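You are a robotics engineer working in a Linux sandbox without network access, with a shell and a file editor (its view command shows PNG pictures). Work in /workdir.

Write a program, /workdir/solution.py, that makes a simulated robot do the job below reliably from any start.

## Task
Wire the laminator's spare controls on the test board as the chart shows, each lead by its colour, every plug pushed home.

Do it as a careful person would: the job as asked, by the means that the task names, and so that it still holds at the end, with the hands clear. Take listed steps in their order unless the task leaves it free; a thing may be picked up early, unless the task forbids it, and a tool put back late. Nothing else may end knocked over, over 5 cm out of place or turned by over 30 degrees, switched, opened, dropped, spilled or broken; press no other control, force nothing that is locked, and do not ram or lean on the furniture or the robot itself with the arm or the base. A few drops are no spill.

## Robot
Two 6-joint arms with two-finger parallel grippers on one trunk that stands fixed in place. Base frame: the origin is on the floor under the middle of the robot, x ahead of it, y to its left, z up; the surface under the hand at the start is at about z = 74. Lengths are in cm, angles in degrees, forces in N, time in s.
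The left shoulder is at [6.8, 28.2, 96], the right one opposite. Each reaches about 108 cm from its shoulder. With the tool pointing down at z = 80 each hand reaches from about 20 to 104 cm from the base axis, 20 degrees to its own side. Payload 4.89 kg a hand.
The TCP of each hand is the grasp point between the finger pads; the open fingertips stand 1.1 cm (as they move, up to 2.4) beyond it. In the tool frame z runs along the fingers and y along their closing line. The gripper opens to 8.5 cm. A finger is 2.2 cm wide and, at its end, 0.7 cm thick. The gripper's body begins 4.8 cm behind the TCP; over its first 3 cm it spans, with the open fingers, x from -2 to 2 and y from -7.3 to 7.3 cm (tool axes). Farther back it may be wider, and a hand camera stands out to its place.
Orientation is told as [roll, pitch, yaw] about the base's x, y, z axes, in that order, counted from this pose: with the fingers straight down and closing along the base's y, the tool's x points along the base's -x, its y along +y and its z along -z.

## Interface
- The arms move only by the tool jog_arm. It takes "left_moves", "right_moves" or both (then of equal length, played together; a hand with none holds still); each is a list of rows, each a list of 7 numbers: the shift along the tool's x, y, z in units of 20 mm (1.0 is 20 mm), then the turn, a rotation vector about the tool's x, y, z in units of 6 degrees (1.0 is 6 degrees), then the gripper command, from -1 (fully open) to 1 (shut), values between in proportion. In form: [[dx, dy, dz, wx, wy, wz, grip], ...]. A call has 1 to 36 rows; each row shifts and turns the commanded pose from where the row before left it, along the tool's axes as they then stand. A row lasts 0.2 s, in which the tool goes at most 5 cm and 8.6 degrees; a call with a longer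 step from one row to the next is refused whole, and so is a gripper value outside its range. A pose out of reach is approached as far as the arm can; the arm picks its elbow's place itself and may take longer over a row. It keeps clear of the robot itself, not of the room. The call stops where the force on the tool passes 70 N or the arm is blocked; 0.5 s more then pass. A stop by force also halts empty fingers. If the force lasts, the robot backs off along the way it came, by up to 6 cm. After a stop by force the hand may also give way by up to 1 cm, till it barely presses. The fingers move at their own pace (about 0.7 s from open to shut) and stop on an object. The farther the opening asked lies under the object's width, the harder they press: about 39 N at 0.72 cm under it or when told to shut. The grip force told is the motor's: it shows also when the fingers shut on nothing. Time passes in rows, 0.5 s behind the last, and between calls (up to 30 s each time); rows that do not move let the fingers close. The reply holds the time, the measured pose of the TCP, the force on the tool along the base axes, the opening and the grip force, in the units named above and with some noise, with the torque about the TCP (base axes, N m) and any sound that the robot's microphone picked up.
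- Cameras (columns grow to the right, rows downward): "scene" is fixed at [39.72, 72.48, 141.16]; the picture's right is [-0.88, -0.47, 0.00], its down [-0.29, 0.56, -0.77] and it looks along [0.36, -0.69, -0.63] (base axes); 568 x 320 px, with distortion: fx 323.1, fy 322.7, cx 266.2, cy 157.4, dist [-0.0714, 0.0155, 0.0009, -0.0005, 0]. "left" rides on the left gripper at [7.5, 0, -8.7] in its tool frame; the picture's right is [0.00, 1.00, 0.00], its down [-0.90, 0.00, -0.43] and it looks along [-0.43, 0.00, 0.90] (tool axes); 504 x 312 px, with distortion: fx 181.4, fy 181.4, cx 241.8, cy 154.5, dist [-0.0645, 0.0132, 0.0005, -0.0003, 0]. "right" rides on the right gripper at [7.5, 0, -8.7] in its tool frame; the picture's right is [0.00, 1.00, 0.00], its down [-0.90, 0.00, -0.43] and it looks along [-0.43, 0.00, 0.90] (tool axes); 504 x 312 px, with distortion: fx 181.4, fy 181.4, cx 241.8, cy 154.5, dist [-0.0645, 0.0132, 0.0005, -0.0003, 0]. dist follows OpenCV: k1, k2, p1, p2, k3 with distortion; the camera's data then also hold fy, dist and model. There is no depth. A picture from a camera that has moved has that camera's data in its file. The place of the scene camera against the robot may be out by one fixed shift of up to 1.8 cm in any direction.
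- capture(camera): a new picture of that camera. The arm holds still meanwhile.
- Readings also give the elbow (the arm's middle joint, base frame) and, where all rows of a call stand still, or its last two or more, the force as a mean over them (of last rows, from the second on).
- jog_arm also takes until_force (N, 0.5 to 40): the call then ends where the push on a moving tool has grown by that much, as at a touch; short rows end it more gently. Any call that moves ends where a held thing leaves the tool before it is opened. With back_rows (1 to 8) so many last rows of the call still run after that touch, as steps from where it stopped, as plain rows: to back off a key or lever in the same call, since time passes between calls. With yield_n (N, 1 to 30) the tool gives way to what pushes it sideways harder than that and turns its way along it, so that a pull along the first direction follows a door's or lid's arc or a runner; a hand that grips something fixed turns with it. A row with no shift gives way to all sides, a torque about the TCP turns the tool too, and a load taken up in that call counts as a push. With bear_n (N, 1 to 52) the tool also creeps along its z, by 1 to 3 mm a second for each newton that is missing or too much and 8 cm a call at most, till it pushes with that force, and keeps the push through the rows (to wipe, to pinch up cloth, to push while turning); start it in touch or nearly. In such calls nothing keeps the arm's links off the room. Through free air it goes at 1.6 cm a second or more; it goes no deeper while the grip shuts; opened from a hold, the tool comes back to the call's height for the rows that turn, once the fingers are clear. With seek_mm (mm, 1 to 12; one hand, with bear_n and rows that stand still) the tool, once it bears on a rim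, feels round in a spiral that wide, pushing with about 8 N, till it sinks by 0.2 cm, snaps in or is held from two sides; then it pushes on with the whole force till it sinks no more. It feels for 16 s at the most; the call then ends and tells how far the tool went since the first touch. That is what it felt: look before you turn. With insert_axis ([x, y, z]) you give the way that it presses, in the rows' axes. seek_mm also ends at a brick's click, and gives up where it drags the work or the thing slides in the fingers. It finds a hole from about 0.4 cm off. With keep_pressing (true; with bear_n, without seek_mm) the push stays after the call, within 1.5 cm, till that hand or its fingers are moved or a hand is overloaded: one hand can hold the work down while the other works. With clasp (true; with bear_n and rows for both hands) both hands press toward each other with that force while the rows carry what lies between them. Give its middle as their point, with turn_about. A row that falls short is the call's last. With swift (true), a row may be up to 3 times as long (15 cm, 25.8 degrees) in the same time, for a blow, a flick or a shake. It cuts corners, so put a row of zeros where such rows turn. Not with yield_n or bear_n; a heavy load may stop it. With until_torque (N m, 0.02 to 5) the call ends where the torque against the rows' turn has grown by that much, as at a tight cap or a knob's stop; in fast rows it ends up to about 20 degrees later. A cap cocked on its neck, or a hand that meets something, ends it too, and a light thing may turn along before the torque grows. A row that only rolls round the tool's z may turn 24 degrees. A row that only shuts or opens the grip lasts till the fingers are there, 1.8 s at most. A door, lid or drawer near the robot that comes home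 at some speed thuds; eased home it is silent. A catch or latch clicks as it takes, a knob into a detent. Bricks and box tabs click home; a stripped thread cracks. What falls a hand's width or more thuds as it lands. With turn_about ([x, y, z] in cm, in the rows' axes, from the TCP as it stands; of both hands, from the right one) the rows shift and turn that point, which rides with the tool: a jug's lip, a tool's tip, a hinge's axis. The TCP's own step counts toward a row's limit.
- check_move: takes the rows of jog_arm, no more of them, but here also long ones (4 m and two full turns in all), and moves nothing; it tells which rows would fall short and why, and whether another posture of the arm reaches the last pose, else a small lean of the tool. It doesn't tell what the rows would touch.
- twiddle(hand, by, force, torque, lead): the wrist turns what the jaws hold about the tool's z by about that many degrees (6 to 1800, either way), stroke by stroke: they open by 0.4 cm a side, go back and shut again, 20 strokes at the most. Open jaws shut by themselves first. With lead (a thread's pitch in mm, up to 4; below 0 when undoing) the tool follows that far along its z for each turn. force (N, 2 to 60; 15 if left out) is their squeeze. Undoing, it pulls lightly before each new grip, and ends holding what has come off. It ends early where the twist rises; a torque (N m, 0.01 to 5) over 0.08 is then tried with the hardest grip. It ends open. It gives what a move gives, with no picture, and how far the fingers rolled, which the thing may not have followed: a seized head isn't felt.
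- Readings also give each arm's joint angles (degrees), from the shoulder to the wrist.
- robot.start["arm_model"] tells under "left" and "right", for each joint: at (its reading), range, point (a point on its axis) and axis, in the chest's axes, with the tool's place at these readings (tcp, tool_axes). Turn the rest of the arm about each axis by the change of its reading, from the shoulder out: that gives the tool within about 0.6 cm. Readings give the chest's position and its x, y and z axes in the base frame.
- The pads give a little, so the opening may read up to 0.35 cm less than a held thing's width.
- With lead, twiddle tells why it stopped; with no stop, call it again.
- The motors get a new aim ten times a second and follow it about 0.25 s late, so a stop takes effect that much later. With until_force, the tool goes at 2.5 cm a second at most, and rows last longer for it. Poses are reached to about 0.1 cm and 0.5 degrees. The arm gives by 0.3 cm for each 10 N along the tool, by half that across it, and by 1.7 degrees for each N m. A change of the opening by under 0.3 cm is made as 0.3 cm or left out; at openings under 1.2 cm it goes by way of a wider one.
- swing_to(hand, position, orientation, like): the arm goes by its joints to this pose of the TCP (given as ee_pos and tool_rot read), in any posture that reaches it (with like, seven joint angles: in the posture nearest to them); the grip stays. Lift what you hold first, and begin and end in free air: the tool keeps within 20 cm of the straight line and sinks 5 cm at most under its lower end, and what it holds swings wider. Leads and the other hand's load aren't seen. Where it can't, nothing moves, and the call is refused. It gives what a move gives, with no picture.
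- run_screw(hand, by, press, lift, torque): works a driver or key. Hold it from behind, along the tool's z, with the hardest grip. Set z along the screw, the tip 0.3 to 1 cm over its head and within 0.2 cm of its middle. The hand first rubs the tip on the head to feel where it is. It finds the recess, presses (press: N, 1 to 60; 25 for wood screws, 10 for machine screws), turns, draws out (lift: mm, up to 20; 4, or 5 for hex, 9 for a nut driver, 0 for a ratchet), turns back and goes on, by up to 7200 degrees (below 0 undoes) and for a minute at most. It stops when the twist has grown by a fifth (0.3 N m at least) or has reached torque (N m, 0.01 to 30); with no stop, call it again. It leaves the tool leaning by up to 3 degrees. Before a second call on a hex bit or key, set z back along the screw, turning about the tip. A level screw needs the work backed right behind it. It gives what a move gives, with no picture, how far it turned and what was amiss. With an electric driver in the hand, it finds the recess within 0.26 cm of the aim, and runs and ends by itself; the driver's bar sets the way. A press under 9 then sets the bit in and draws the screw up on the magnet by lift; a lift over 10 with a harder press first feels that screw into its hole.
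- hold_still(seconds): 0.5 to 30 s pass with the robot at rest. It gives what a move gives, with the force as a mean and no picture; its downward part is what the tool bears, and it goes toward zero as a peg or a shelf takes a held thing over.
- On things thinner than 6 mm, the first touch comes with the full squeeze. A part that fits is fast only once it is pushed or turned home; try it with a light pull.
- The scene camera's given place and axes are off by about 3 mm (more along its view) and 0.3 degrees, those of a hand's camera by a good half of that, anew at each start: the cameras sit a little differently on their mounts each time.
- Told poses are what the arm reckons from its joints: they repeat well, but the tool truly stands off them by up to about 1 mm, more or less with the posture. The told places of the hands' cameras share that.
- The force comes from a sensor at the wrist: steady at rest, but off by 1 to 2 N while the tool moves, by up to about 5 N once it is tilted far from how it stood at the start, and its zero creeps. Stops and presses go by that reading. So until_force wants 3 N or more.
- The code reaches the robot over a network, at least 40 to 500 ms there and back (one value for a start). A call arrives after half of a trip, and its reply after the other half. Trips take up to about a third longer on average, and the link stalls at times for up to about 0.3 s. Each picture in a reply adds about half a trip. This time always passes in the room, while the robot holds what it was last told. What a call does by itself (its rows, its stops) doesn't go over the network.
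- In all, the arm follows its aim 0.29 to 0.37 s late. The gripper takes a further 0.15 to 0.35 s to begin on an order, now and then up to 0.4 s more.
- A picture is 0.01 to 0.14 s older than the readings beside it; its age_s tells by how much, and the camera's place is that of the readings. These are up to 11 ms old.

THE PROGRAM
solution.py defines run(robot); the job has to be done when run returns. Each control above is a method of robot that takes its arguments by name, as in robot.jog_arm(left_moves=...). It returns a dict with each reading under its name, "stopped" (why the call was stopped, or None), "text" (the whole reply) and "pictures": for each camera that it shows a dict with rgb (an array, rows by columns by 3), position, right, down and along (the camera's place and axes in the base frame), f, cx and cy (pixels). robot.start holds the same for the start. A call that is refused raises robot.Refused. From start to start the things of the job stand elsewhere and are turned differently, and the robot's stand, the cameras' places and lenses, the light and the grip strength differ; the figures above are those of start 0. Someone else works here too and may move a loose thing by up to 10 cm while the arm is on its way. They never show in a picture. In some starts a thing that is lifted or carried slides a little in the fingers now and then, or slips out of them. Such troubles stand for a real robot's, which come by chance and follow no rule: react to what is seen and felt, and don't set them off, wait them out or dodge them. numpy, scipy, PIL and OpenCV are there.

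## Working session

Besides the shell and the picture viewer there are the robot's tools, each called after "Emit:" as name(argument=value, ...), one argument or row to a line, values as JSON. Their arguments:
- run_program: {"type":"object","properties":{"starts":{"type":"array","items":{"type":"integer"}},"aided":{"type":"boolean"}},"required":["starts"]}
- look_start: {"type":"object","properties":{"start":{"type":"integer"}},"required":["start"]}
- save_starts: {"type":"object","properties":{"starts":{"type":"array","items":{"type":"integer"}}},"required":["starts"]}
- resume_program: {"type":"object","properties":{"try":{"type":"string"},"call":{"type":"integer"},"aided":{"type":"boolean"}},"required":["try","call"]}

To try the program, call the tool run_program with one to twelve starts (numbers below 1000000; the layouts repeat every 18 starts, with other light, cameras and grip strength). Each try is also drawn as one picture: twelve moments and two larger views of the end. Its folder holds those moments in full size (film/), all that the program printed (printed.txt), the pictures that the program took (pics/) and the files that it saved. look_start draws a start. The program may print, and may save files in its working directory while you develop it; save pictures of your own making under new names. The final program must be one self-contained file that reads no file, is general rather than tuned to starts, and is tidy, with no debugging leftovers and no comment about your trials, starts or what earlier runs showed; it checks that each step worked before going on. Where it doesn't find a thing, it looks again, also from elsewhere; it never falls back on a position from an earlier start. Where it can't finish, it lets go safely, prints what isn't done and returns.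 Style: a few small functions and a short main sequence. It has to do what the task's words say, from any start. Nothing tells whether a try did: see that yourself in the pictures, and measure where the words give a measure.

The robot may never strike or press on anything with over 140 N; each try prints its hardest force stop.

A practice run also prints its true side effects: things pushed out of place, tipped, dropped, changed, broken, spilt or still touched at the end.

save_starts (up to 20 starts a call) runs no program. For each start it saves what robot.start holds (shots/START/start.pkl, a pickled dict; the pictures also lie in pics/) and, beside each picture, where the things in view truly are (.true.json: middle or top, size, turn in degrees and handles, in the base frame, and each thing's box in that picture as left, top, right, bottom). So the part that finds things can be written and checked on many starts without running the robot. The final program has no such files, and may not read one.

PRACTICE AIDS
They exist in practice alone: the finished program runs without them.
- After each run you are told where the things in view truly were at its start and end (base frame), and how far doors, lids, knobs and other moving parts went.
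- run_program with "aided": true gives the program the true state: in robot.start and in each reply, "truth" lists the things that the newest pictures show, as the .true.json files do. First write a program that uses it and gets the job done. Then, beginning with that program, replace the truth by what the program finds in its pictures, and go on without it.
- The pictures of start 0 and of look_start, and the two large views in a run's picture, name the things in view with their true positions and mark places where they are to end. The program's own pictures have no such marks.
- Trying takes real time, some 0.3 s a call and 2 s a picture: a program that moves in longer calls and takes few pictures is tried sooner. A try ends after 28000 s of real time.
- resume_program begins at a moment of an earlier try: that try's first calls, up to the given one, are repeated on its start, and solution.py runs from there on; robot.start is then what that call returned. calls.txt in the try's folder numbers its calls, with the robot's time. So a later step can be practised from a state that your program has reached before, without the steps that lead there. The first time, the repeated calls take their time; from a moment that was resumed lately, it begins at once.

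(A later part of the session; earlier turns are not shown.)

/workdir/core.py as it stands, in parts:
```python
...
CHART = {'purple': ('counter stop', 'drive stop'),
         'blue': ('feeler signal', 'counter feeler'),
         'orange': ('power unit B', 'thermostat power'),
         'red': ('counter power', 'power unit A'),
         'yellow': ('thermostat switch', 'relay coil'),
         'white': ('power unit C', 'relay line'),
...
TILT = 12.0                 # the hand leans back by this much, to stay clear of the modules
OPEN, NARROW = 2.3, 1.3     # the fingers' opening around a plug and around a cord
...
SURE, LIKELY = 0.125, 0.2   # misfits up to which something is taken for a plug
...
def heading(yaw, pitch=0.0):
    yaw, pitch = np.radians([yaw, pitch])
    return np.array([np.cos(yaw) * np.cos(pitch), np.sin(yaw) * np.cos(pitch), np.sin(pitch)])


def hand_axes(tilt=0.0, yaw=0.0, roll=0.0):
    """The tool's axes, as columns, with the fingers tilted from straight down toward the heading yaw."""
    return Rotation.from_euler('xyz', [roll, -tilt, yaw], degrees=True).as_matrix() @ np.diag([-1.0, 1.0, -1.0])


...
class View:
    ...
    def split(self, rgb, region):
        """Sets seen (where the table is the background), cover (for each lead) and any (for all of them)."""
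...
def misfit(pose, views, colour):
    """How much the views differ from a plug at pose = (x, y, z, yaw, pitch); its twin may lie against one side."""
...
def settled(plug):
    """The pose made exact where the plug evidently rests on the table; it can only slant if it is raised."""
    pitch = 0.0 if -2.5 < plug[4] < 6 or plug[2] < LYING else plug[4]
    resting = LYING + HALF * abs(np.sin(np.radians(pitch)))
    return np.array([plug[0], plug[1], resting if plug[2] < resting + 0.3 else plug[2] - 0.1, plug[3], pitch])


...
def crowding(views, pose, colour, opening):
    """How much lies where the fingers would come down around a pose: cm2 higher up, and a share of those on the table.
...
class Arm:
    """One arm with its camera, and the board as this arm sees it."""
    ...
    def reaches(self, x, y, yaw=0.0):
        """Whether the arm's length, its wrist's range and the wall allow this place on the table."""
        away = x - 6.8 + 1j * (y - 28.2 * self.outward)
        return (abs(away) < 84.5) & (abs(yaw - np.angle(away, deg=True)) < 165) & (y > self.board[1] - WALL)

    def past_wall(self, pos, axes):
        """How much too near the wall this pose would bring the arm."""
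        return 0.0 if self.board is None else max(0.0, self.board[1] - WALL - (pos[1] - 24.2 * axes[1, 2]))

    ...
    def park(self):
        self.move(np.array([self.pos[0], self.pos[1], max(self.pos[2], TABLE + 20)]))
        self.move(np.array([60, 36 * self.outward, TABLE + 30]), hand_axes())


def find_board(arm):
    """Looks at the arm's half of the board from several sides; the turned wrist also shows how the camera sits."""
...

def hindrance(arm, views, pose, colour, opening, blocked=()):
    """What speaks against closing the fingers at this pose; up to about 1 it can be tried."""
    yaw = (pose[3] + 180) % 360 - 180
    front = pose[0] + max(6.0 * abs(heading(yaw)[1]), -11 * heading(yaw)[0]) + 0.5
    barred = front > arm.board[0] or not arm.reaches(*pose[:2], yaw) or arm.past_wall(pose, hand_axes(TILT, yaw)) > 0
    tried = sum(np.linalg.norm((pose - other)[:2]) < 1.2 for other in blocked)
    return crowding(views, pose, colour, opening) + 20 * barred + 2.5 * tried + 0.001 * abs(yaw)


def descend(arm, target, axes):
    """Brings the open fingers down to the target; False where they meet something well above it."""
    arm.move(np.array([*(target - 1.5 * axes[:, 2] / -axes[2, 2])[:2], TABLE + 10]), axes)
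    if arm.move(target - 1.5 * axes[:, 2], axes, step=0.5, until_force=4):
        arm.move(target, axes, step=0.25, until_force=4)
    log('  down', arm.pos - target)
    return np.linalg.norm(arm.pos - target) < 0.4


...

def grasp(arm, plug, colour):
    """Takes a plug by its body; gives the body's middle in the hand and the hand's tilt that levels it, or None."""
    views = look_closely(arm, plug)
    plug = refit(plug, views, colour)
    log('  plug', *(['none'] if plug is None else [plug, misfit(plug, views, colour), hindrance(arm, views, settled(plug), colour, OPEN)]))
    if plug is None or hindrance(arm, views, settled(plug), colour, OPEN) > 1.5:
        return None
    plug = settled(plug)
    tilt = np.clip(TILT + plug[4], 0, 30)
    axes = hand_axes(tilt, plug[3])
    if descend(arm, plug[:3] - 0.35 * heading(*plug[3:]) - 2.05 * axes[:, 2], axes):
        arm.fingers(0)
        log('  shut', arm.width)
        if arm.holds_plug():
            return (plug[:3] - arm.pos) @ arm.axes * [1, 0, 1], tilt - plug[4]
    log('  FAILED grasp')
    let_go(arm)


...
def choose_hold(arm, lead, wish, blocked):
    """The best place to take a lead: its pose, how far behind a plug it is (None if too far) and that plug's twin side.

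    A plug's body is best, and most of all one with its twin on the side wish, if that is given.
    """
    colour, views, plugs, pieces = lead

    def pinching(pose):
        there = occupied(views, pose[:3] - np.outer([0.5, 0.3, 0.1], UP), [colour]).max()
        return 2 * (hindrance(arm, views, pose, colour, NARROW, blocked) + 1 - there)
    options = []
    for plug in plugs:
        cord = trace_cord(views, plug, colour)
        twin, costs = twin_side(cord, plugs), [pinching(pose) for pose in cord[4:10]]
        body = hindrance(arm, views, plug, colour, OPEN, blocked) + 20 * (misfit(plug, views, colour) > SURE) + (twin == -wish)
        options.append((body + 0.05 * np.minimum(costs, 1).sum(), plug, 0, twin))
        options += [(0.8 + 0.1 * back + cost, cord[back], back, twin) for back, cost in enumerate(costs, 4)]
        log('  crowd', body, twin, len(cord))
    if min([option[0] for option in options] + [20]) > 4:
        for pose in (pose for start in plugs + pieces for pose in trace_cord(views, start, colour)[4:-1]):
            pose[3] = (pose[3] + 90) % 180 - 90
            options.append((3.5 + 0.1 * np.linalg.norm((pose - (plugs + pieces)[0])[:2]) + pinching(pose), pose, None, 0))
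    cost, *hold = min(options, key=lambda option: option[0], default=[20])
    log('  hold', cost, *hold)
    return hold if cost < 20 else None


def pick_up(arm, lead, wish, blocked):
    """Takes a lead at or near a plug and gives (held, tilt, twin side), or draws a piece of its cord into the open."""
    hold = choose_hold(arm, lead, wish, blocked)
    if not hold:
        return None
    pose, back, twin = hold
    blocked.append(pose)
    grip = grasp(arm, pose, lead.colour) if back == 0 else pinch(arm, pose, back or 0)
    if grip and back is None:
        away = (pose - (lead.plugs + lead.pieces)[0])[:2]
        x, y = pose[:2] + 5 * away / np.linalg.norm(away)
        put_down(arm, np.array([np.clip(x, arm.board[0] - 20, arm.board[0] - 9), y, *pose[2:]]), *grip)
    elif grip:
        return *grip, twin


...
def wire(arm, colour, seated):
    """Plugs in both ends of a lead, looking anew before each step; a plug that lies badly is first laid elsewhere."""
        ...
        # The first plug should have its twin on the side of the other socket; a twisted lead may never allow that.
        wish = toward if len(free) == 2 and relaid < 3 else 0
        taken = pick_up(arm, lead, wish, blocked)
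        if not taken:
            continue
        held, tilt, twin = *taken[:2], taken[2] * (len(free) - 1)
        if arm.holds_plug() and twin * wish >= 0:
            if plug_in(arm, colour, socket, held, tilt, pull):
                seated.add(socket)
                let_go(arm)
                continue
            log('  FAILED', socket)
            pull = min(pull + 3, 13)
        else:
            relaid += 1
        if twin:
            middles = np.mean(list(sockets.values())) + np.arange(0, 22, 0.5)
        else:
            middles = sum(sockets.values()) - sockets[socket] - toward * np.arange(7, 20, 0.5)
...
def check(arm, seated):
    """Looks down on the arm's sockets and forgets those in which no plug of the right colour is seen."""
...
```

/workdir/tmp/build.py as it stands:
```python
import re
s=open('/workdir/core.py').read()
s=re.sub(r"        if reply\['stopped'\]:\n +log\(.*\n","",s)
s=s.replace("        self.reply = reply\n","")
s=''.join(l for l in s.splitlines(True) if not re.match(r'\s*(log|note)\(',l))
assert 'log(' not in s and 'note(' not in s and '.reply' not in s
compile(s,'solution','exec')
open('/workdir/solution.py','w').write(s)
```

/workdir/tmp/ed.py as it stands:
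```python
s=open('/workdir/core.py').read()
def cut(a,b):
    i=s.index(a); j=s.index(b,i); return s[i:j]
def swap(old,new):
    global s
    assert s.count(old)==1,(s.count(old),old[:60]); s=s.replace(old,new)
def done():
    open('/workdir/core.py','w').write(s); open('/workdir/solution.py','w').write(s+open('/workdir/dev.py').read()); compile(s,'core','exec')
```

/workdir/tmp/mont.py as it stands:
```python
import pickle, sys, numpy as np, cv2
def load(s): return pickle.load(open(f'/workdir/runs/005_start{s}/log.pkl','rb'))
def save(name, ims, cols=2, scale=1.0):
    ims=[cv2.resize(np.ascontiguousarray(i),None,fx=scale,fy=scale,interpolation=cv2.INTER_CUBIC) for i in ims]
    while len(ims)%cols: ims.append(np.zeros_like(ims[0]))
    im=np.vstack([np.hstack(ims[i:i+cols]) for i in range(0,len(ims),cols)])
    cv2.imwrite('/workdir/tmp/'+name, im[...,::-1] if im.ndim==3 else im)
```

```bash
cd /workdir/tmp && cat > e11.py <<'EOF'
from ed import *
swap("        return 2 * (hindrance(arm, views, pose, colour, NARROW, blocked) + 1 - there)\n",
     "        return 2 * hindrance(arm, views, pose, colour, NARROW) + 5 * tries(pose) + 6 * (1 - there)\n")
swap('''    def pinching(pose):
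''','''    def tries(pose):
        return sum(np.linalg.norm((pose - other)[:2]) < 1.2 for other in tried)

    def pinching(pose):
''')
swap(cut("def hindrance(","def descend("),'''def barred(arm, pose):
    """Whether a grip at this pose is out of reach, or too near the board or the wall."""
    yaw = (pose[3] + 180) % 360 - 180
    front = pose[0] + max(6.0 * abs(heading(yaw)[1]), -11 * heading(yaw)[0]) + 0.5
    return front > arm.board[0] or not arm.reaches(*pose[:2], yaw) or arm.past_wall(pose, hand_axes(TILT, yaw)) > 0


''')
swap("        return 2 * hindrance(arm, views, pose, colour, NARROW) + 5 * tries(pose) + 6 * (1 - there)\n",
     "        return 2 * crowding(views, pose, colour, NARROW) + 5 * tries(pose) + 6 * (1 - there) + 20 * barred(arm, pose)\n")
swap("        body = hindrance(arm, views, plug, colour, OPEN, blocked) + 20 * (misfit(plug, views, colour) > SURE) + (twin == -wish)\n",
"""        body = min(crowding(views, plug, colour, OPEN), 3) + 2.5 * tries(plug) + (twin == -wish)
        body += 20 * (barred(arm, plug) or misfit(plug, views, colour) > SURE)
""")
swap('''def grasp(arm, plug, colour):
    """Takes a plug by its body; gives the body's middle in the hand and the hand's tilt that levels it, or None."""
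''','''def grasp(arm, plug, colour, allowed):
    """Takes a plug by its body, unless a close look shows more crowding than allowed.

    Gives the body's middle in the hand and the hand's tilt that levels it, or None.
    """
''')
swap("misfit(plug, views, colour), hindrance(arm, views, settled(plug), colour, OPEN)]","misfit(plug, views, colour), crowding(views, settled(plug), colour, OPEN)+20*barred(arm,plug)]")
swap("    if plug is None or hindrance(arm, views, settled(plug), colour, OPEN) > 1.5:","    if plug is None or barred(arm, plug) or crowding(views, settled(plug), colour, OPEN) > allowed:")
swap("grasp(arm, pose, lead.colour) if back","grasp(arm, pose, lead.colour, 1 + 0.5 * len(tried)) if back")
swap("""                seated.add(socket)
""","""                seated.add(socket)
                tried.clear()
""")
import ed
ed.s=ed.s.replace('blocked','tried')
done()
EOF
python e11.py; cd ..; grep -n 'tried\|hindrance' core.py; cat > tmp/res_y.py <<'EOF'

def run(robot):
    arm, seated = Arm(robot, 'right'), {'relay coil', *CHART['black'], *CHART['green']}
    arm.park()
    find_board(arm)
    wire(arm, 'yellow', seated)
    check(arm, seated)
    print(seated)
EOF
cat core.py tmp/res_y.py dev.py > solution.py
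```

```text
253:    """The plug's pose from closer views, tried both ways round; None if they do not show it."""
561:def choose_hold(arm, lead, wish, tried):
569:        return sum(np.linalg.norm((pose - other)[:2]) < 1.2 for other in tried)
592:def pick_up(arm, lead, wish, tried):
594:    hold = choose_hold(arm, lead, wish, tried)
598:    tried.append(pose)
599:    grip = grasp(arm, pose, lead.colour, 1 + 0.5 * len(tried)) if back == 0 else pinch(arm, pose, back or 0)
613:    follower, tried = ORDER[ORDER.index(colour) + 1], []
619:        taken = pick_up(arm, lead, 0, tried)
636:    y, pull, relaid, tried = max(sockets.values()) + 3, 7, 0, []
650:        taken = pick_up(arm, lead, wish, tried)
657:                tried.clear()
```

Emit:
resume_program(
  try="031_start127",
  call=334,
)

```text
start 127: the program ran to its end; ended at 857 s after 89 calls; force stops 0; side effects: none; picture: runs/032_start127/film.png
truly, at the start (base frame, cm): blue lead middle [70.4, 29.6, 74.3]; blue plug middle [81.0, 33.0, 74.7], turned -97.0 degrees; blue plug middle [80.3, 27.4, 74.7], turned -97.0 degrees; purple lead middle [61.9, 33.4, 74.3]; purple plug middle [70.8, 39.4, 74.7], turned -71.0 degrees; purple plug middle [72.6, 34.1, 74.7], turned -71.0 degrees; red lead middle [68.6, 7.0, 74.3]; red plug middle [78.6, 10.3, 74.7], turned -87.0 degrees; red plug middle [78.9, 4.7, 74.7], turned -87.0 degrees; orange lead middle [71.7, 15.8, 74.3]; orange plug middle [81.4, 19.5, 74.7], turned -84.0 degrees; orange plug middle [82.0, 14.0, 74.7], turned -84.0 degrees; white lead middle [72.5, -9.8, 74.3]; white plug middle [82.5, -13.5, 74.7], turned -124.0 degrees; white plug middle [79.1, -17.9, 74.7], turned -126.0 degrees; yellow lead middle [70.4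, -0.3, 74.6]
truly, at the end (base frame, cm): blue lead middle [66.8, 43.2, 74.3]; blue plug middle [75.5, 49.7, 74.7], turned -81.0 degrees; blue plug middle [77.3, 43.5, 74.7], turned -85.0 degrees; purple lead middle [61.9, 33.5, 74.3]; purple plug middle [70.8, 39.4, 74.7], turned -71.0 degrees; purple plug middle [72.5, 34.1, 74.7], turned -71.0 degrees; red lead middle [67.1, 26.4, 74.3]; red plug middle [76.5, 30.6, 74.7], turned -82.0 degrees; red plug middle [77.8, 23.9, 74.7], turned -92.0 degrees; orange lead middle [71.6, 15.9, 74.3]; orange plug middle [81.4, 19.5, 74.7], turned -84.0 degrees; orange plug middle [82.0, 14.0, 74.7], turned -85.0 degrees; white lead middle [64.4, 4.3, 74.3]; white plug middle [71.2, 11.6, 74.7], turned -62.0 degrees; white plug middle [74.5, 8.1, 74.7], turned -55.0 degrees; yellow lead middle [78.3, -15.7, 78.1]
{'relay coil', 'thermostat switch', 'relay load', 'heater probe', 'heater power', 'thermostat probe'}
fails 1 probes 1 grasps 1 caught 0
```

Emit:
resume_program(
  try="023_start109",
  call=334,
)

```text
start 109: the program ran to its end; ended at 945 s after 80 calls; force stops 0; side effects: none; picture: runs/033_start109/film.png
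truly, at the start (base frame, cm): blue lead middle [70.4, 29.6, 74.3]; blue plug middle [81.0, 33.0, 74.7], turned -97.0 degrees; blue plug middle [80.3, 27.4, 74.7], turned -97.0 degrees; purple lead middle [61.9, 33.4, 74.3]; purple plug middle [70.8, 39.4, 74.7], turned -71.0 degrees; purple plug middle [72.6, 34.1, 74.7], turned -71.0 degrees; red lead middle [68.6, 7.0, 74.3]; red plug middle [78.6, 10.3, 74.7], turned -87.0 degrees; red plug middle [78.9, 4.7, 74.7], turned -87.0 degrees; orange lead middle [71.7, 15.8, 74.3]; orange plug middle [81.4, 19.5, 74.7], turned -84.0 degrees; orange plug middle [82.0, 14.0, 74.7], turned -84.0 degrees; white lead middle [72.5, -9.8, 74.3]; white plug middle [82.5, -13.5, 74.7], turned -124.0 degrees; white plug middle [79.1, -17.9, 74.7], turned -126.0 degrees; yellow lead middle [70.4, -0.3, 74.6]
truly, at the end (base frame, cm): blue lead middle [66.8, 43.2, 74.3]; blue plug middle [75.6, 50.0, 74.7], turned -79.0 degrees; blue plug middle [77.2, 43.4, 74.7], turned -84.0 degrees; purple lead middle [61.9, 33.4, 74.3]; purple plug middle [70.8, 39.4, 74.7], turned -71.0 degrees; purple plug middle [72.6, 34.1, 74.7], turned -71.0 degrees; red lead middle [67.1, 23.9, 74.3]; red plug middle [76.1, 30.0, 74.7], turned -69.0 degrees; red plug middle [77.6, 23.5, 74.7], turned -77.0 degrees; orange lead middle [71.6, 15.9, 74.3]; orange plug middle [81.4, 19.5, 74.7], turned -84.0 degrees; orange plug middle [82.0, 14.0, 74.7], turned -86.0 degrees; white lead middle [64.7, 3.9, 74.3]; white plug middle [71.2, 11.6, 74.7], turned -60.0 degrees; white plug middle [74.7, 7.9, 74.7], turned -54.0 degrees; yellow lead middle [78.2, -15.5, 78.0]
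{'relay coil', 'heater probe', 'thermostat probe', 'relay load', 'heater power', 'thermostat switch'}
fails 0 probes 1 grasps 1 caught 0
```

```bash
cd /workdir && python tmp/brief.py $(ls runs | tail -2)
```

```text
===== 032_start127

yel1 t718 #4 c[3.3] (80,-16 z0.6 y54 p-2) h2.9
yel1 t734 #10 c[5.8] (80,-16 z0.6 y52 p-3) h3.2
yel1 t750 #16 CORD5[6.5]@(77,-20 y71) s dz0.3 pw0.48 FAIL pinch
yel1 t785 #19 c[3.3] (78,-15 z0.8 y78 p-3) h1.3 s dz0.2 w1.41 s P1(0,0 d1.00) push28! s checks -0.3/.05 -0.2/.04 0.1/.03 0.0/.05 0.2/.04 0.1/.05
===== 033_start109

yel1 t801 #4 c[3.3] (80,-15 z0.7 y54 p-3) h2.4
yel1 t819 #10 CORD5[4.5]@(77,-20 y70) s dz0.2 pw0.31 to(77,-10 y0 r4.3) s s s LAID[5.2, -10.19, 0.35]
yel1 t862 #13 c[1.5] (77,-18 z1.0 y108 p-5) h0.1 w1.39 s P1(0,0 d0.88) push28! s checks -0.3/.08 -0.2/.04 -0.1/.06 0.0/.04 0.3/.05 0.1/.04
```

```bash
cd /workdir && cp core.py tmp/core_v11.py && (cd tmp && python build.py) && cp solution.py tmp/final_v11.py && wc -l solution.py && cat core.py dev.py > solution.py && rm -rf runs/023_start{100,105,106,107,108,110,111,112,118,81}/pics; df -h /workdir | tail -1
```

```text
695 solution.py
/dev/vda        252G  2.6G   79G   4% /
```

Emit:
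run_program(
  starts=[128,129,130,131,132,133,134,135,136,138,139,145],
)

```text
start 128: the program ran to its end; ended at 1599 s after 688 calls; force stops 0; side effects: none; picture: runs/034_start128/film.png
truly, at the start (base frame, cm): blue lead middle [65.2, 34.8, 74.5]; blue plug middle [75.3, 31.1, 74.7], turned -121.0 degrees; blue plug middle [72.3, 26.7, 74.7], turned -126.0 degrees; purple lead middle [71.9, 39.0, 74.3]; purple plug middle [82.3, 41.7, 74.7], turned -91.0 degrees; purple plug middle [82.2, 36.1, 74.7], turned -92.0 degrees; red lead middle [66.5, 7.7, 74.3]; red plug middle [76.7, 10.1, 74.7], turned -93.0 degrees; red plug middle [76.5, 4.5, 74.7], turned -93.0 degrees; orange lead middle [67.0, 16.8, 74.3]; orange plug middle [76.4, 21.4, 74.7], turned -79.0 degrees; orange plug middle [77.5, 15.9, 74.7], turned -79.0 degrees; white lead middle [62.9, -9.0, 74.3]; white plug middle [72.6, -4.0, 74.7], turned -77.0 degrees; white plug middle [73.3, -10.9, 74.7], turned -84.0 degrees; yellow lead middle [70.5, -3.6, 74.3]
truly, at the end (base frame, cm): blue lead middle [75.7, 38.4, 76.1]; blue plug middle [85.9, 41.7, 78.0], turned -90.0 degrees; blue plug middle [85.8, 35.3, 78.0], turned -90.0 degrees; purple lead middle [75.9, 24.9, 76.1]; purple plug middle [85.9, 30.5, 78.0], turned -90.0 degrees; purple plug middle [85.9, 19.3, 78.0], turned -90.0 degrees; red lead middle [76.0, 19.4, 76.0]; red plug middle [85.6, 25.7, 78.0], turned -90.0 degrees; red plug middle [85.6, 13.0, 77.9], turned -90.0 degrees; orange lead middle [75.9, 2.5, 76.1]; orange plug middle [85.6, 8.2, 78.0], turned -90.0 degrees; orange plug middle [85.6, -3.0, 78.0], turned -91.0 degrees; white lead middle [77.3, -7.8, 76.4]; white plug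 middle [85.6, 3.3, 78.0], turned -90.0 degrees; white plug middle [85.6, -19.0, 78.0], turned -90.0 degrees; yellow lead middle [76.4, -15.8, 76.0]
fails 0 probes 16 grasps 20 caught 0

start 129: the program ran to its end; ended at 1469 s after 705 calls; force stops 0; side effects: none; picture: runs/034_start129/film.png
truly, at the start (base frame, cm): blue lead middle [71.1, 30.9, 74.3]; blue plug middle [81.8, 31.4, 74.7], turned -102.0 degrees; blue plug middle [80.6, 26.0, 74.7], turned -102.0 degrees; purple lead middle [67.3, 41.8, 74.3]; purple plug middle [77.0, 46.2, 74.7], turned -81.0 degrees; purple plug middle [77.9, 40.7, 74.7], turned -81.0 degrees; red lead middle [67.7, 7.7, 74.3]; red plug middle [77.9, 9.9, 74.7], turned -93.0 degrees; red plug middle [77.6, 4.3, 74.7], turned -93.0 degrees; orange lead middle [71.6, 14.9, 74.3]; orange plug middle [80.8, 19.9, 74.7], turned -77.0 degrees; orange plug middle [82.1, 14.5, 74.7], turned -77.0 degrees; white lead middle [72.0, -16.8, 74.3]; white plug middle [82.2, -13.9, 74.7], turned -89.0 degrees; white plug middle [82.2, -19.5, 74.7], turned -89.0 degrees; yellow lead middle [71.5, -7.6, 74.3]
truly, at the end (base frame, cm): blue lead middle [75.7, 38.5, 76.1]; blue plug middle [85.8, 41.7, 78.0], turned -90.0 degrees; blue plug middle [85.8, 35.3, 78.0], turned -90.0 degrees; purple lead middle [75.9, 24.9, 76.1]; purple plug middle [85.8, 30.5, 77.9], turned -90.0 degrees; purple plug middle [85.8, 19.4, 78.0], turned -90.0 degrees; red lead middle [76.0, 19.4, 76.0]; red plug middle [85.6, 25.7, 78.0], turned -90.0 degrees; red plug middle [85.6, 13.0, 78.0], turned -90.0 degrees; orange lead middle [75.9, 2.5, 76.1]; orange plug middle [85.6, 8.2, 78.0], turned -90.0 degrees; orange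 plug middle [85.6, -3.0, 78.0], turned -90.0 degrees; white lead middle [77.3, -7.8, 76.4]; white plug middle [85.6, 3.4, 78.0], turned -90.0 degrees; white plug middle [85.6, -18.9, 78.0], turned -90.0 degrees; yellow lead middle [76.4, -15.8, 76.0]
fails 0 probes 16 grasps 19 caught 0

start 130: the program ran to its end; ended at 1407 s after 688 calls; force stops 0; side effects: none; picture: runs/034_start130/film.png
truly, at the start (base frame, cm): blue lead middle [63.8, 30.4, 74.3]; blue plug middle [74.4, 32.5, 74.7], turned -93.0 degrees; blue plug middle [74.1, 27.0, 74.7], turned -93.0 degrees; purple lead middle [67.3, 44.5, 74.3]; purple plug middle [77.7, 46.7, 74.7], turned -93.0 degrees; purple plug middle [77.4, 41.1, 74.7], turned -93.0 degrees; red lead middle [70.4, 2.9, 74.3]; red plug middle [80.0, 7.3, 74.7], turned -81.0 degrees; red plug middle [80.8, 1.7, 74.7], turned -81.0 degrees; orange lead middle [70.2, 15.3, 74.3]; orange plug middle [79.2, 20.6, 74.7], turned -75.0 degrees; orange plug middle [80.7, 15.2, 74.7], turned -75.0 degrees; white lead middle [65.7, -11.8, 74.4]; white plug middle [75.9, -12.5, 74.7], turned -110.0 degrees; white plug middle [74.7, -17.7, 74.7], turned -108.0 degrees; yellow lead middle [68.7, -6.1, 74.4]
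truly, at the end (base frame, cm): blue lead middle [75.7, 38.4, 76.1]; blue plug middle [85.9, 41.7, 78.0], turned -90.0 degrees; blue plug middle [85.9, 35.3, 78.0], turned -90.0 degrees; purple lead middle [75.9, 24.9, 76.1]; purple plug middle [85.9, 30.5, 78.0], turned -90.0 degrees; purple plug middle [85.8, 19.3, 78.0], turned -90.0 degrees; red lead middle [76.0, 19.3, 76.0]; red plug middle [85.6, 25.7, 78.0], turned -90.0 degrees; red plug middle [85.6, 13.0, 78.0], turned -90.0 degrees; orange lead middle [75.9, 2.5, 76.1]; orange plug middle [85.6, 8.2, 78.0], turned -90.0 degrees; orange plug middle [85.6, -3.0, 78.0], turned -90.0 degrees; white lead middle [77.3, -7.9, 76.4]; white plug middle [85.6, 3.4, 78.0], turned -90.0 degrees; white plug middle [85.6, -19.0, 78.0], turned -90.0 degrees; yellow lead middle [76.4, -15.8, 76.0]
fails 0 probes 16 grasps 20 caught 0

start 131: the program ran to its end; ended at 1382 s after 710 calls; force stops 0; side effects: none; picture: runs/034_start131/film.png
truly, at the start (base frame, cm): blue lead middle [67.9, 28.0, 74.3]; blue plug middle [77.8, 32.0, 74.7], turned -81.0 degrees; blue plug middle [78.6, 27.3, 74.7], turned -82.0 degrees; purple lead middle [70.0, 41.5, 74.3]; purple plug middle [79.9, 45.6, 74.7], turned -82.0 degrees; purple plug middle [80.6, 40.1, 74.7], turned -82.0 degrees; red lead middle [69.9, 5.7, 74.3]; red plug middle [79.8, 9.2, 74.7], turned -86.0 degrees; red plug middle [80.2, 3.6, 74.7], turned -86.0 degrees; orange lead middle [72.1, 21.1, 74.3]; orange plug middle [82.6, 19.8, 74.7], turned -112.0 degrees; orange plug middle [80.3, 14.6, 74.7], turned -112.0 degrees; white lead middle [71.4, -17.0, 74.3]; white plug middle [81.1, -12.1, 74.7], turned -75.0 degrees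; white plug middle [81.7, -17.7, 74.7], turned -80.0 degrees; yellow lead middle [64.2, -2.3, 74.3]
truly, at the end (base frame, cm): blue lead middle [75.7, 38.4, 76.1]; blue plug middle [85.9, 41.7, 78.0], turned -90.0 degrees; blue plug middle [85.9, 35.3, 78.0], turned -90.0 degrees; purple lead middle [75.9, 24.9, 76.1]; purple plug middle [85.9, 30.5, 78.0], turned -90.0 degrees; purple plug middle [85.9, 19.3, 78.0], turned -90.0 degrees; red lead middle [76.0, 19.3, 76.0]; red plug middle [85.6, 25.7, 78.0], turned -90.0 degrees; red plug middle [85.6, 13.0, 78.0], turned -90.0 degrees; orange lead middle [75.9, 2.5, 76.0]; orange plug middle [85.6, 8.2, 78.0], turned -90.0 degrees; orange plug middle [85.6, -3.0, 77.9], turned -90.0 degrees; white lead middle [77.3, -7.8, 76.4]; white plug middle [85.6, 3.4, 78.0], turned -90.0 degrees; white plug middle [85.6, -19.0, 78.0], turned -91.0 degrees; yellow lead middle [76.4, -15.8, 76.0]
fails 0 probes 16 grasps 20 caught 0

start 132: the program ran to its end; ended at 1466 s after 703 calls; force stops 0; side effects: none; picture: runs/034_start132/film.png
truly, at the start (base frame, cm): blue lead middle [69.8, 24.5, 74.5]; blue plug middle [78.8, 30.6, 74.7], turned -68.0 degrees; blue plug middle [80.4, 25.4, 74.7], turned -72.0 degrees; purple lead middle [69.9, 43.3, 74.3]; purple plug middle [80.5, 42.3, 74.7], turned -111.0 degrees; purple plug middle [78.5, 37.0, 74.7], turned -111.0 degrees; red lead middle [70.6, 12.2, 74.3]; red plug middle [81.0, 10.7, 74.7], turned -114.0 degrees; red plug middle [78.7, 5.6, 74.7], turned -115.0 degrees; orange lead middle [72.2, 19.2, 74.3]; orange plug middle [82.5, 20.4, 74.7], turned -98.0 degrees; orange plug middle [81.8, 15.2, 74.7], turned -96.0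 degrees; white lead middle [64.3, -15.9, 74.4]; white plug middle [73.5, -10.6, 74.7], turned -75.0 degrees; white plug middle [74.9, -16.0, 74.7], turned -77.0 degrees; yellow lead middle [71.4, -6.7, 74.3]
truly, at the end (base frame, cm): blue lead middle [75.8, 38.9, 76.1]; blue plug middle [85.8, 41.7, 78.0], turned -90.0 degrees; blue plug middle [85.8, 35.3, 78.0], turned -90.0 degrees; purple lead middle [75.9, 24.9, 76.1]; purple plug middle [85.8, 30.5, 78.0], turned -90.0 degrees; purple plug middle [85.8, 19.4, 78.0], turned -90.0 degrees; red lead middle [76.0, 19.4, 76.0]; red plug middle [85.6, 25.7, 78.0], turned -90.0 degrees; red plug middle [85.6, 13.0, 78.0], turned -90.0 degrees; orange lead middle [75.9, 2.5, 76.1]; orange plug middle [85.6, 8.2, 78.0], turned -90.0 degrees; orange plug middle [85.6, -3.0, 78.0], turned -90.0 degrees; white lead middle [77.3, -7.8, 76.4]; white plug middle [85.6, 3.4, 78.0], turned -90.0 degrees; white plug middle [85.6, -18.9, 78.0], turned -90.0 degrees; yellow lead middle [76.4, -15.8, 76.1]
fails 0 probes 16 grasps 19 caught 0

start 133: the program ran to its end; ended at 1555 s after 688 calls; force stops 0; side effects: none; picture: runs/034_start133/film.png
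truly, at the start (base frame, cm): blue lead middle [63.0, 26.4, 74.3]; blue plug middle [72.9, 30.5, 74.7], turned -83.0 degrees; blue plug middle [73.6, 24.9, 74.7], turned -83.0 degrees; purple lead middle [62.9, 42.1, 74.3]; purple plug middle [73.6, 43.0, 74.7], turned -101.0 degrees; purple plug middle [72.6, 37.5, 74.7], turned -101.0 degrees; red lead middle [69.4, 9.1, 74.3]; red plug middle [80.0, 10.3, 74.7], turned -98.0 degrees; red plug middle [78.9, 4.8, 74.7], turned -100.0 degrees; orange lead middle [70.8, 17.0, 74.3]; orange plug middle [80.4, 21.0, 74.7], turned -82.0 degrees; orange plug middle [81.3, 15.5, 74.7], turned -83.0 degrees; white lead middle [70.5, -20.9, 74.3]; white plug middle [79.1, -14.6, 74.7], turned -69.0 degrees; white plug middle [80.9, -19.9, 74.7], turned -69.0 degrees; yellow lead middle [70.7, -5.9, 74.3]
truly, at the end (base frame, cm): blue lead middle [75.7, 38.4, 76.1]; blue plug middle [85.8, 41.7, 78.0], turned -90.0 degrees; blue plug middle [85.9, 35.3, 78.0], turned -90.0 degrees; purple lead middle [75.9, 24.9, 76.1]; purple plug middle [85.9, 30.5, 78.0], turned -90.0 degrees; purple plug middle [85.9, 19.3, 78.0], turned -90.0 degrees; red lead middle [76.0, 19.4, 76.0]; red plug middle [85.6, 25.7, 78.0], turned -90.0 degrees; red plug middle [85.6, 13.0, 78.0], turned -90.0 degrees; orange lead middle [75.9, 2.5, 76.0]; orange plug middle [85.6, 8.2, 78.0], turned -90.0 degrees; orange plug middle [85.6, -3.0, 78.0], turned -90.0 degrees; white lead middle [77.3, -7.8, 76.4]; white plug middle [85.6, 3.4, 78.0], turned -90.0 degrees; white plug middle [85.6, -19.0, 78.0], turned -91.0 degrees; yellow lead middle [76.4, -15.8, 76.0]
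fails 0 probes 16 grasps 20 caught 0

start 134: the program ran to its end; ended at 1356 s after 688 calls; force stops 0; side effects: none; picture: runs/034_start134/film.png
truly, at the start (base frame, cm): blue lead middle [65.7, 30.9, 74.3]; blue plug middle [76.5, 31.2, 74.7], turned -104.0 degrees; blue plug middle [75.2, 25.7, 74.7], turned -104.0 degrees; purple lead middle [69.3, 45.2, 74.3]; purple plug middle [80.0, 44.8, 74.7], turned -107.0 degrees; purple plug middle [78.3, 39.5, 74.7], turned -107.0 degrees; red lead middle [68.3, 7.7, 74.3]; red plug middle [78.8, 7.9, 74.7], turned -104.0 degrees; red plug middle [77.4, 2.5, 74.7], turned -104.0 degrees; orange lead middle [72.0, 21.7, 74.3]; orange plug middle [82.2, 23.8, 74.7], turned -94.0 degrees; orange plug middle [81.9, 18.2, 74.7], turned -94.0 degrees; white lead middle [63.2, -8.6, 74.3]; white plug middle [73.2, -12.0, 74.7], turned -123.0 degrees; white plug middle [70.1, -16.8, 74.7], turned -126.0 degrees; yellow lead middle [71.2, -5.2, 74.3]
truly, at the end (base frame, cm): blue lead middle [75.7, 38.4, 76.1]; blue plug middle [85.9, 41.7, 78.0], turned -90.0 degrees; blue plug middle [85.8, 35.3, 78.0], turned -90.0 degrees; purple lead middle [75.9, 24.9, 76.1]; purple plug middle [85.8, 30.5, 78.0], turned -90.0 degrees; purple plug middle [85.8, 19.3, 78.0], turned -90.0 degrees; red lead middle [76.0, 19.4, 75.9]; red plug middle [85.6, 25.7, 77.9], turned -90.0 degrees; red plug middle [85.6, 13.0, 77.9], turned -90.0 degrees; orange lead middle [75.9, 2.5, 76.0]; orange plug middle [85.6, 8.2, 78.0], turned -90.0 degrees; orange plug middle [85.6, -3.0, 78.0], turned -90.0 degrees; white lead middle [77.3, -7.8, 76.4]; white plug middle [85.6, 3.3, 78.0], turned -90.0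 degrees; white plug middle [85.6, -19.0, 78.0], turned -91.0 degrees; yellow lead middle [76.4, -15.8, 76.0]
fails 0 probes 16 grasps 20 caught 0

start 135: the program ran to its end; ended at 1787 s after 881 calls; force stops 0; side effects: none; picture: runs/034_start135/film.png
truly, at the start (base frame, cm): blue lead middle [67.7, 33.0, 74.4]; blue plug middle [78.3, 31.3, 74.7], turned -112.0 degrees; blue plug middle [76.4, 26.7, 74.7], turned -111.0 degrees; purple lead middle [67.3, 39.6, 74.4]; purple plug middle [77.0, 44.1, 74.7], turned -81.0 degrees; purple plug middle [77.9, 38.5, 74.7], turned -81.0 degrees; red lead middle [69.1, 10.8, 74.4]; red plug middle [79.5, 8.7, 74.7], turned -117.0 degrees; red plug middle [76.7, 3.8, 74.7], turned -116.0 degrees; orange lead middle [67.8, 10.9, 74.5]; orange plug middle [74.2, 18.8, 74.7], turned -55.0 degrees; orange plug middle [76.8, 15.9, 74.7], turned -51.0 degrees; white lead middle [69.3, -10.6, 74.3]; white plug middle [79.5, -13.1, 74.7], turned -119.0 degrees; white plug middle [76.8, -18.0, 74.7], turned -120.0 degrees; yellow lead middle [63.7, -0.4, 74.3]
truly, at the end (base frame, cm): blue lead middle [75.7, 38.4, 76.0]; blue plug middle [85.9, 41.7, 78.0], turned -90.0 degrees; blue plug middle [85.9, 35.3, 78.0], turned -90.0 degrees; purple lead middle [76.6, 25.2, 76.7]; purple plug middle [85.8, 30.5, 77.9], turned 88.0 degrees; purple plug middle [85.9, 19.3, 78.0], turned 90.0 degrees; red lead middle [76.0, 19.3, 76.0]; red plug middle [85.6, 25.7, 77.9], turned -90.0 degrees; red plug middle [85.6, 13.0, 78.0], turned -90.0 degrees; orange lead middle [76.1, 2.5, 76.2]; orange plug middle [85.6, 8.2, 77.9], turned -91.0 degrees; orange plug middle [85.6, -3.0, 78.0], turned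 -90.0 degrees; white lead middle [77.3, -7.9, 76.2]; white plug middle [85.6, 3.3, 77.9], turned -91.0 degrees; white plug middle [85.6, -19.0, 78.0], turned -91.0 degrees; yellow lead middle [76.4, -15.8, 76.0]
fails 2 probes 21 grasps 22 caught 0

start 136: the program ran to its end; ended at 1786 s after 882 calls; force stops 0; side effects: none; picture: runs/034_start136/film.png
truly, at the start (base frame, cm): blue lead middle [70.0, 31.5, 74.3]; blue plug middle [80.6, 33.0, 74.7], turned -97.0 degrees; blue plug middle [79.9, 27.5, 74.7], turned -97.0 degrees; purple lead middle [61.4, 38.0, 74.2]; purple plug middle [71.0, 42.8, 74.7], turned -78.0 degrees; purple plug middle [72.1, 37.4, 74.7], turned -78.0 degrees; red lead middle [66.5, 4.8, 74.6]; red plug middle [74.6, 9.9, 74.8], turned 132.0 degrees; red plug middle [76.6, 5.8, 74.7], turned 90.0 degrees; orange lead middle [68.3, 15.5, 74.3]; orange plug middle [77.8, 19.9, 74.7], turned -81.0 degrees; orange plug middle [78.7, 14.3, 74.7], turned -81.0 degrees; white lead middle [59.8, -17.8, 74.1]; white plug middle [68.2, -11.5, 74.7], turned -69.0 degrees; white plug middle [70.3, -16.7, 74.7], turned -69.0 degrees; yellow lead middle [69.9, -3.6, 74.3]
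truly, at the end (base frame, cm): blue lead middle [75.7, 38.4, 76.1]; blue plug middle [85.9, 41.7, 78.0], turned -90.0 degrees; blue plug middle [85.9, 35.3, 78.0], turned -90.0 degrees; purple lead middle [75.9, 24.8, 76.2]; purple plug middle [85.9, 30.5, 78.0], turned -90.0 degrees; purple plug middle [85.8, 19.3, 78.0], turned -90.0 degrees; red lead middle [76.2, 19.4, 76.4]; red plug middle [85.6, 13.0, 78.0], turned 90.0 degrees; red plug middle [85.6, 25.7, 78.0], turned 90.0 degrees; orange lead middle [75.9, 2.5, 76.0]; orange plug middle [85.6, 8.1, 78.0], turned -90.0 degrees; orange plug middle [85.6, -3.0, 78.0], turned -90.0 degrees; white lead middle [77.4, -7.8, 76.3]; white plug middle [85.6, 3.4, 78.0], turned -90.0 degrees; white plug middle [85.6, -19.0, 78.0], turned -91.0 degrees; yellow lead middle [76.8, -14.7, 76.0]
fails 1 probes 16 grasps 20 caught 0

start 138: the program ran to its end; ended at 1477 s after 710 calls; force stops 0; side effects: none; picture: runs/034_start138/film.png
truly, at the start (base frame, cm): blue lead middle [72.4, 35.3, 74.3]; blue plug middle [82.4, 31.3, 74.7], turned -127.0 degrees; blue plug middle [79.0, 26.8, 74.7], turned -127.0 degrees; purple lead middle [63.4, 38.9, 74.3]; purple plug middle [74.0, 40.4, 74.7], turned -98.0 degrees; purple plug middle [73.3, 35.0, 74.7], turned -96.0 degrees; red lead middle [70.1, 8.2, 74.6]; red plug middle [80.5, 9.7, 74.7], turned -94.0 degrees; red plug middle [79.9, 4.2, 74.7], turned -100.0 degrees; orange lead middle [69.9, 11.5, 74.3]; orange plug middle [77.3, 18.7, 74.7], turned -61.0 degrees; orange plug middle [80.2, 14.0, 74.7], turned -62.0 degrees; white lead middle [64.9, -18.9, 74.3]; white plug middle [73.6, -12.9, 74.7], turned -71.0 degrees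; white plug middle [75.4, -18.1, 74.7], turned -71.0 degrees; yellow lead middle [69.9, 1.6, 74.5]
truly, at the end (base frame, cm): blue lead middle [75.7, 38.4, 76.0]; blue plug middle [85.8, 41.7, 78.0], turned -90.0 degrees; blue plug middle [85.9, 35.3, 78.0], turned -90.0 degrees; purple lead middle [75.9, 24.9, 76.1]; purple plug middle [85.8, 30.5, 78.0], turned -90.0 degrees; purple plug middle [85.8, 19.3, 78.0], turned -90.0 degrees; red lead middle [76.0, 19.3, 75.9]; red plug middle [85.6, 25.7, 77.9], turned -90.0 degrees; red plug middle [85.6, 13.0, 78.0], turned -90.0 degrees; orange lead middle [75.9, 2.6, 76.1]; orange plug middle [85.6, 8.2, 78.0], turned -90.0 degrees; orange plug middle [85.6, -3.0, 78.0], turned -90.0 degrees; white lead middle [77.3, -7.8, 76.3]; white plug middle [85.6, 3.4, 78.0], turned -90.0 degrees; white plug middle [85.6, -19.0, 78.0], turned -91.0 degrees; yellow lead middle [76.4, -15.8, 76.0]
fails 0 probes 16 grasps 20 caught 0

start 139: the program ran to its end; ended at 1334 s after 688 calls; force stops 0; side effects: none; picture: runs/034_start139/film.png
truly, at the start (base frame, cm): blue lead middle [62.8, 26.8, 74.3]; blue plug middle [73.2, 29.8, 74.7], turned -89.0 degrees; blue plug middle [73.3, 24.2, 74.7], turned -89.0 degrees; purple lead middle [71.7, 46.3, 74.3]; purple plug middle [82.2, 44.7, 74.7], turned -114.0 degrees; purple plug middle [80.0, 39.6, 74.7], turned -114.0 degrees; red lead middle [70.6, -0.2, 74.4]; red plug middle [77.8, 7.5, 74.7], turned -59.0 degrees; red plug middle [80.7, 2.7, 74.7], turned -58.0 degrees; orange lead middle [69.5, 15.3, 74.3]; orange plug middle [79.5, 18.5, 74.7], turned -88.0 degrees; orange plug middle [79.7, 12.9, 74.7], turned -88.0 degrees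; white lead middle [64.3, -17.2, 74.3]; white plug middle [74.0, -13.1, 74.7], turned -82.0 degrees; white plug middle [74.7, -18.6, 74.7], turned -82.0 degrees; yellow lead middle [69.2, -4.9, 74.4]
truly, at the end (base frame, cm): blue lead middle [75.7, 38.5, 76.1]; blue plug middle [85.9, 41.7, 78.0], turned -90.0 degrees; blue plug middle [85.9, 35.3, 78.0], turned -90.0 degrees; purple lead middle [75.9, 24.9, 76.0]; purple plug middle [85.8, 30.5, 78.0], turned -90.0 degrees; purple plug middle [85.8, 19.3, 78.0], turned -90.0 degrees; red lead middle [76.0, 19.2, 75.9]; red plug middle [85.6, 25.7, 78.0], turned -90.0 degrees; red plug middle [85.6, 13.0, 77.9], turned -90.0 degrees; orange lead middle [75.9, 2.6, 76.0]; orange plug middle [85.6, 8.1, 78.0], turned -90.0 degrees; orange plug middle [85.6, -3.0, 78.0], turned -90.0 degrees; white lead middle [77.3, -7.9, 76.4]; white plug middle [85.6, 3.3, 78.0], turned -90.0 degrees; white plug middle [85.6, -19.0, 78.0], turned -90.0 degrees; yellow lead middle [76.4, -15.8, 76.1]
fails 0 probes 16 grasps 20 caught 0

start 145: the program ran to its end; ended at 1388 s after 717 calls; force stops 0; side effects: none; picture: runs/034_start145/film.png
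truly, at the start (base frame, cm): blue lead middle [70.4, 29.6, 74.3]; blue plug middle [81.0, 33.0, 74.7], turned -97.0 degrees; blue plug middle [80.3, 27.4, 74.7], turned -97.0 degrees; purple lead middle [61.9, 33.4, 74.3]; purple plug middle [70.8, 39.4, 74.7], turned -71.0 degrees; purple plug middle [72.6, 34.1, 74.7], turned -71.0 degrees; red lead middle [68.6, 7.0, 74.3]; red plug middle [78.6, 10.3, 74.7], turned -87.0 degrees; red plug middle [78.9, 4.7, 74.7], turned -87.0 degrees; orange lead middle [71.7, 15.8, 74.3]; orange plug middle [81.4, 19.5, 74.7], turned -84.0 degrees; orange plug middle [82.0, 14.0, 74.7], turned -84.0 degrees; white lead middle [72.5, -9.8, 74.3]; white plug middle [82.5, -13.5, 74.7], turned -124.0 degrees; white plug middle [79.1, -17.9, 74.7], turned -126.0 degrees; yellow lead middle [70.4, -0.3, 74.6]
truly, at the end (base frame, cm): blue lead middle [75.9, 36.8, 76.1]; blue plug middle [85.9, 41.7, 78.0], turned -90.0 degrees; blue plug middle [85.8, 35.3, 78.0], turned -90.0 degrees; purple lead middle [75.9, 24.9, 76.1]; purple plug middle [85.9, 30.5, 78.0], turned -90.0 degrees; purple plug middle [85.8, 19.3, 78.0], turned -90.0 degrees; red lead middle [76.0, 19.4, 76.0]; red plug middle [85.6, 25.7, 77.9], turned -90.0 degrees; red plug middle [85.6, 13.0, 78.0], turned -90.0 degrees; orange lead middle [75.9, 2.5, 76.1]; orange plug middle [85.6, 8.1, 78.0], turned -90.0 degrees; orange plug middle [85.6, -3.0, 78.0], turned -90.0 degrees; white lead middle [77.4, -8.3, 76.5]; white plug middle [85.6, 3.4, 78.0], turned -90.0 degrees; white plug middle [85.6, -19.0, 78.0], turned -90.0 degrees; yellow lead middle [78.3, -15.5, 77.5]
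fails 0 probes 16 grasps 20 caught 0
```

```bash
cd /workdir && python tmp/brief.py 034_start135 034_start136 | sed 's/ checks.*//' | grep -v -E 'h0\.[0-9]( s)? w1\.[0-9]+( s)? P1\([^)]*\) push28! s$' | grep -v -E '^A-... t[0-9]+ #[0-9]+$|^$|^A-.*h0\.[0-2] w.* laid$' | cut -c1-170; cd tmp; cat > ends.py <<'EOF'
import sys,glob,json,cv2,numpy as np
from mont import save
ims=[]
for d in sorted(glob.glob(f'/workdir/runs/{sys.argv[1]}_start*')):
    F=sorted(glob.glob(d+'/pics/*_right.json'),key=lambda f:int(f.split('/')[-1].split('_')[0]))[-8:]
    f=min(F,key=lambda f:abs(json.load(open(f))['position'][1]+23.8))
    im=np.ascontiguousarray(cv2.imread(f[:-4]+'png')[::-1,::-1,::-1][135:260,60:470])
    cv2.putText(im,d.split('start')[1],(3,120),0,0.45,(255,255,255)); ims.append(im)
save('ends.png',ims,2,1.6)
EOF
python ends.py 034
```

```text
===== 034_start135
whi2 t728 #101 c[0.1] (77,1 z0.8 y-5 p0) h0.1 s dz0.2 w1.41 s P3(0,-1 d0.43) push28! s
ora2 t847 #116 CORD8[1.7]@(73,10 y64) pw0.24 to(77,13 y0 r6.7) laid
ora2 t918 #119 CORD4[1.2]@(73,12 y-36) pw0.24 to(77,12 y0 r6.7) s laid
ora1 t1040 #128 CORDNone[4.2]@(78,4 y-21) pw0.29 laid
ora1 t1081 #131 c[0.7] (82,5 z0.8 y-14 p3) h0.8 s dz2.8 FAIL grasp
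ora1 t1109 #137 CORD4[1.2]@(78,6 y-9) pw0.29 to(77,6 y0 r4.4) laid
pur2 t1317 #164 c[1.5] (81,37 z0.8 y53 p3) h0.2 w1.41 to(77,36 y0 r6.7) s LAID[-0.03, -0.05, 1.35]
pur2 t1392 #170 CORD4[1.2]@(73,37 y3) pw0.29 to(73,34 y0 r6.5) laid
pur1 t1517 #179 c[0.3] (74,35 z0.8 y67 p-1) h0.0 w1.41 s P1(0,0 d0.80) push28:1.83 s push40:1.85 FAIL counter stop to(77,29 y0 r4.4) s laid
pur1 t1584 #185 c[0.3] (77,30 z0.7 y43 p-0) h0.0 w1.41 s P3(0,-1 d0.78) push28! s
===== 034_start136
A-red t114 #16 c[0.3] (77,6 z0.8 y-0 p0) h0.0 w1.41 to(77,25 y0 r6.6) s LAID[-0.04, 0.06, 1.18]
yel1 t745 #98 CORDNone[3.9]@(79,-5 y65) s dz1.1 FAIL pinch
yel1 t797 #110 CORD8[5.7]@(75,-11 y50) pw0.32 to(77,-10 y0 r4.3) s laid
yel1 t863 #122 CORDNone[5.3]@(69,-14 y32) pw0.29 laid
yel1 t925 #134 CORD9[2.0]@(68,-17 y47) pw0.29 to(77,-10 y0 r4.3) laid
red2 t1318 #194 CORD7[1.5]@(70,23 y30) pw0.24 to(77,16 y0 r6.9) laid
```

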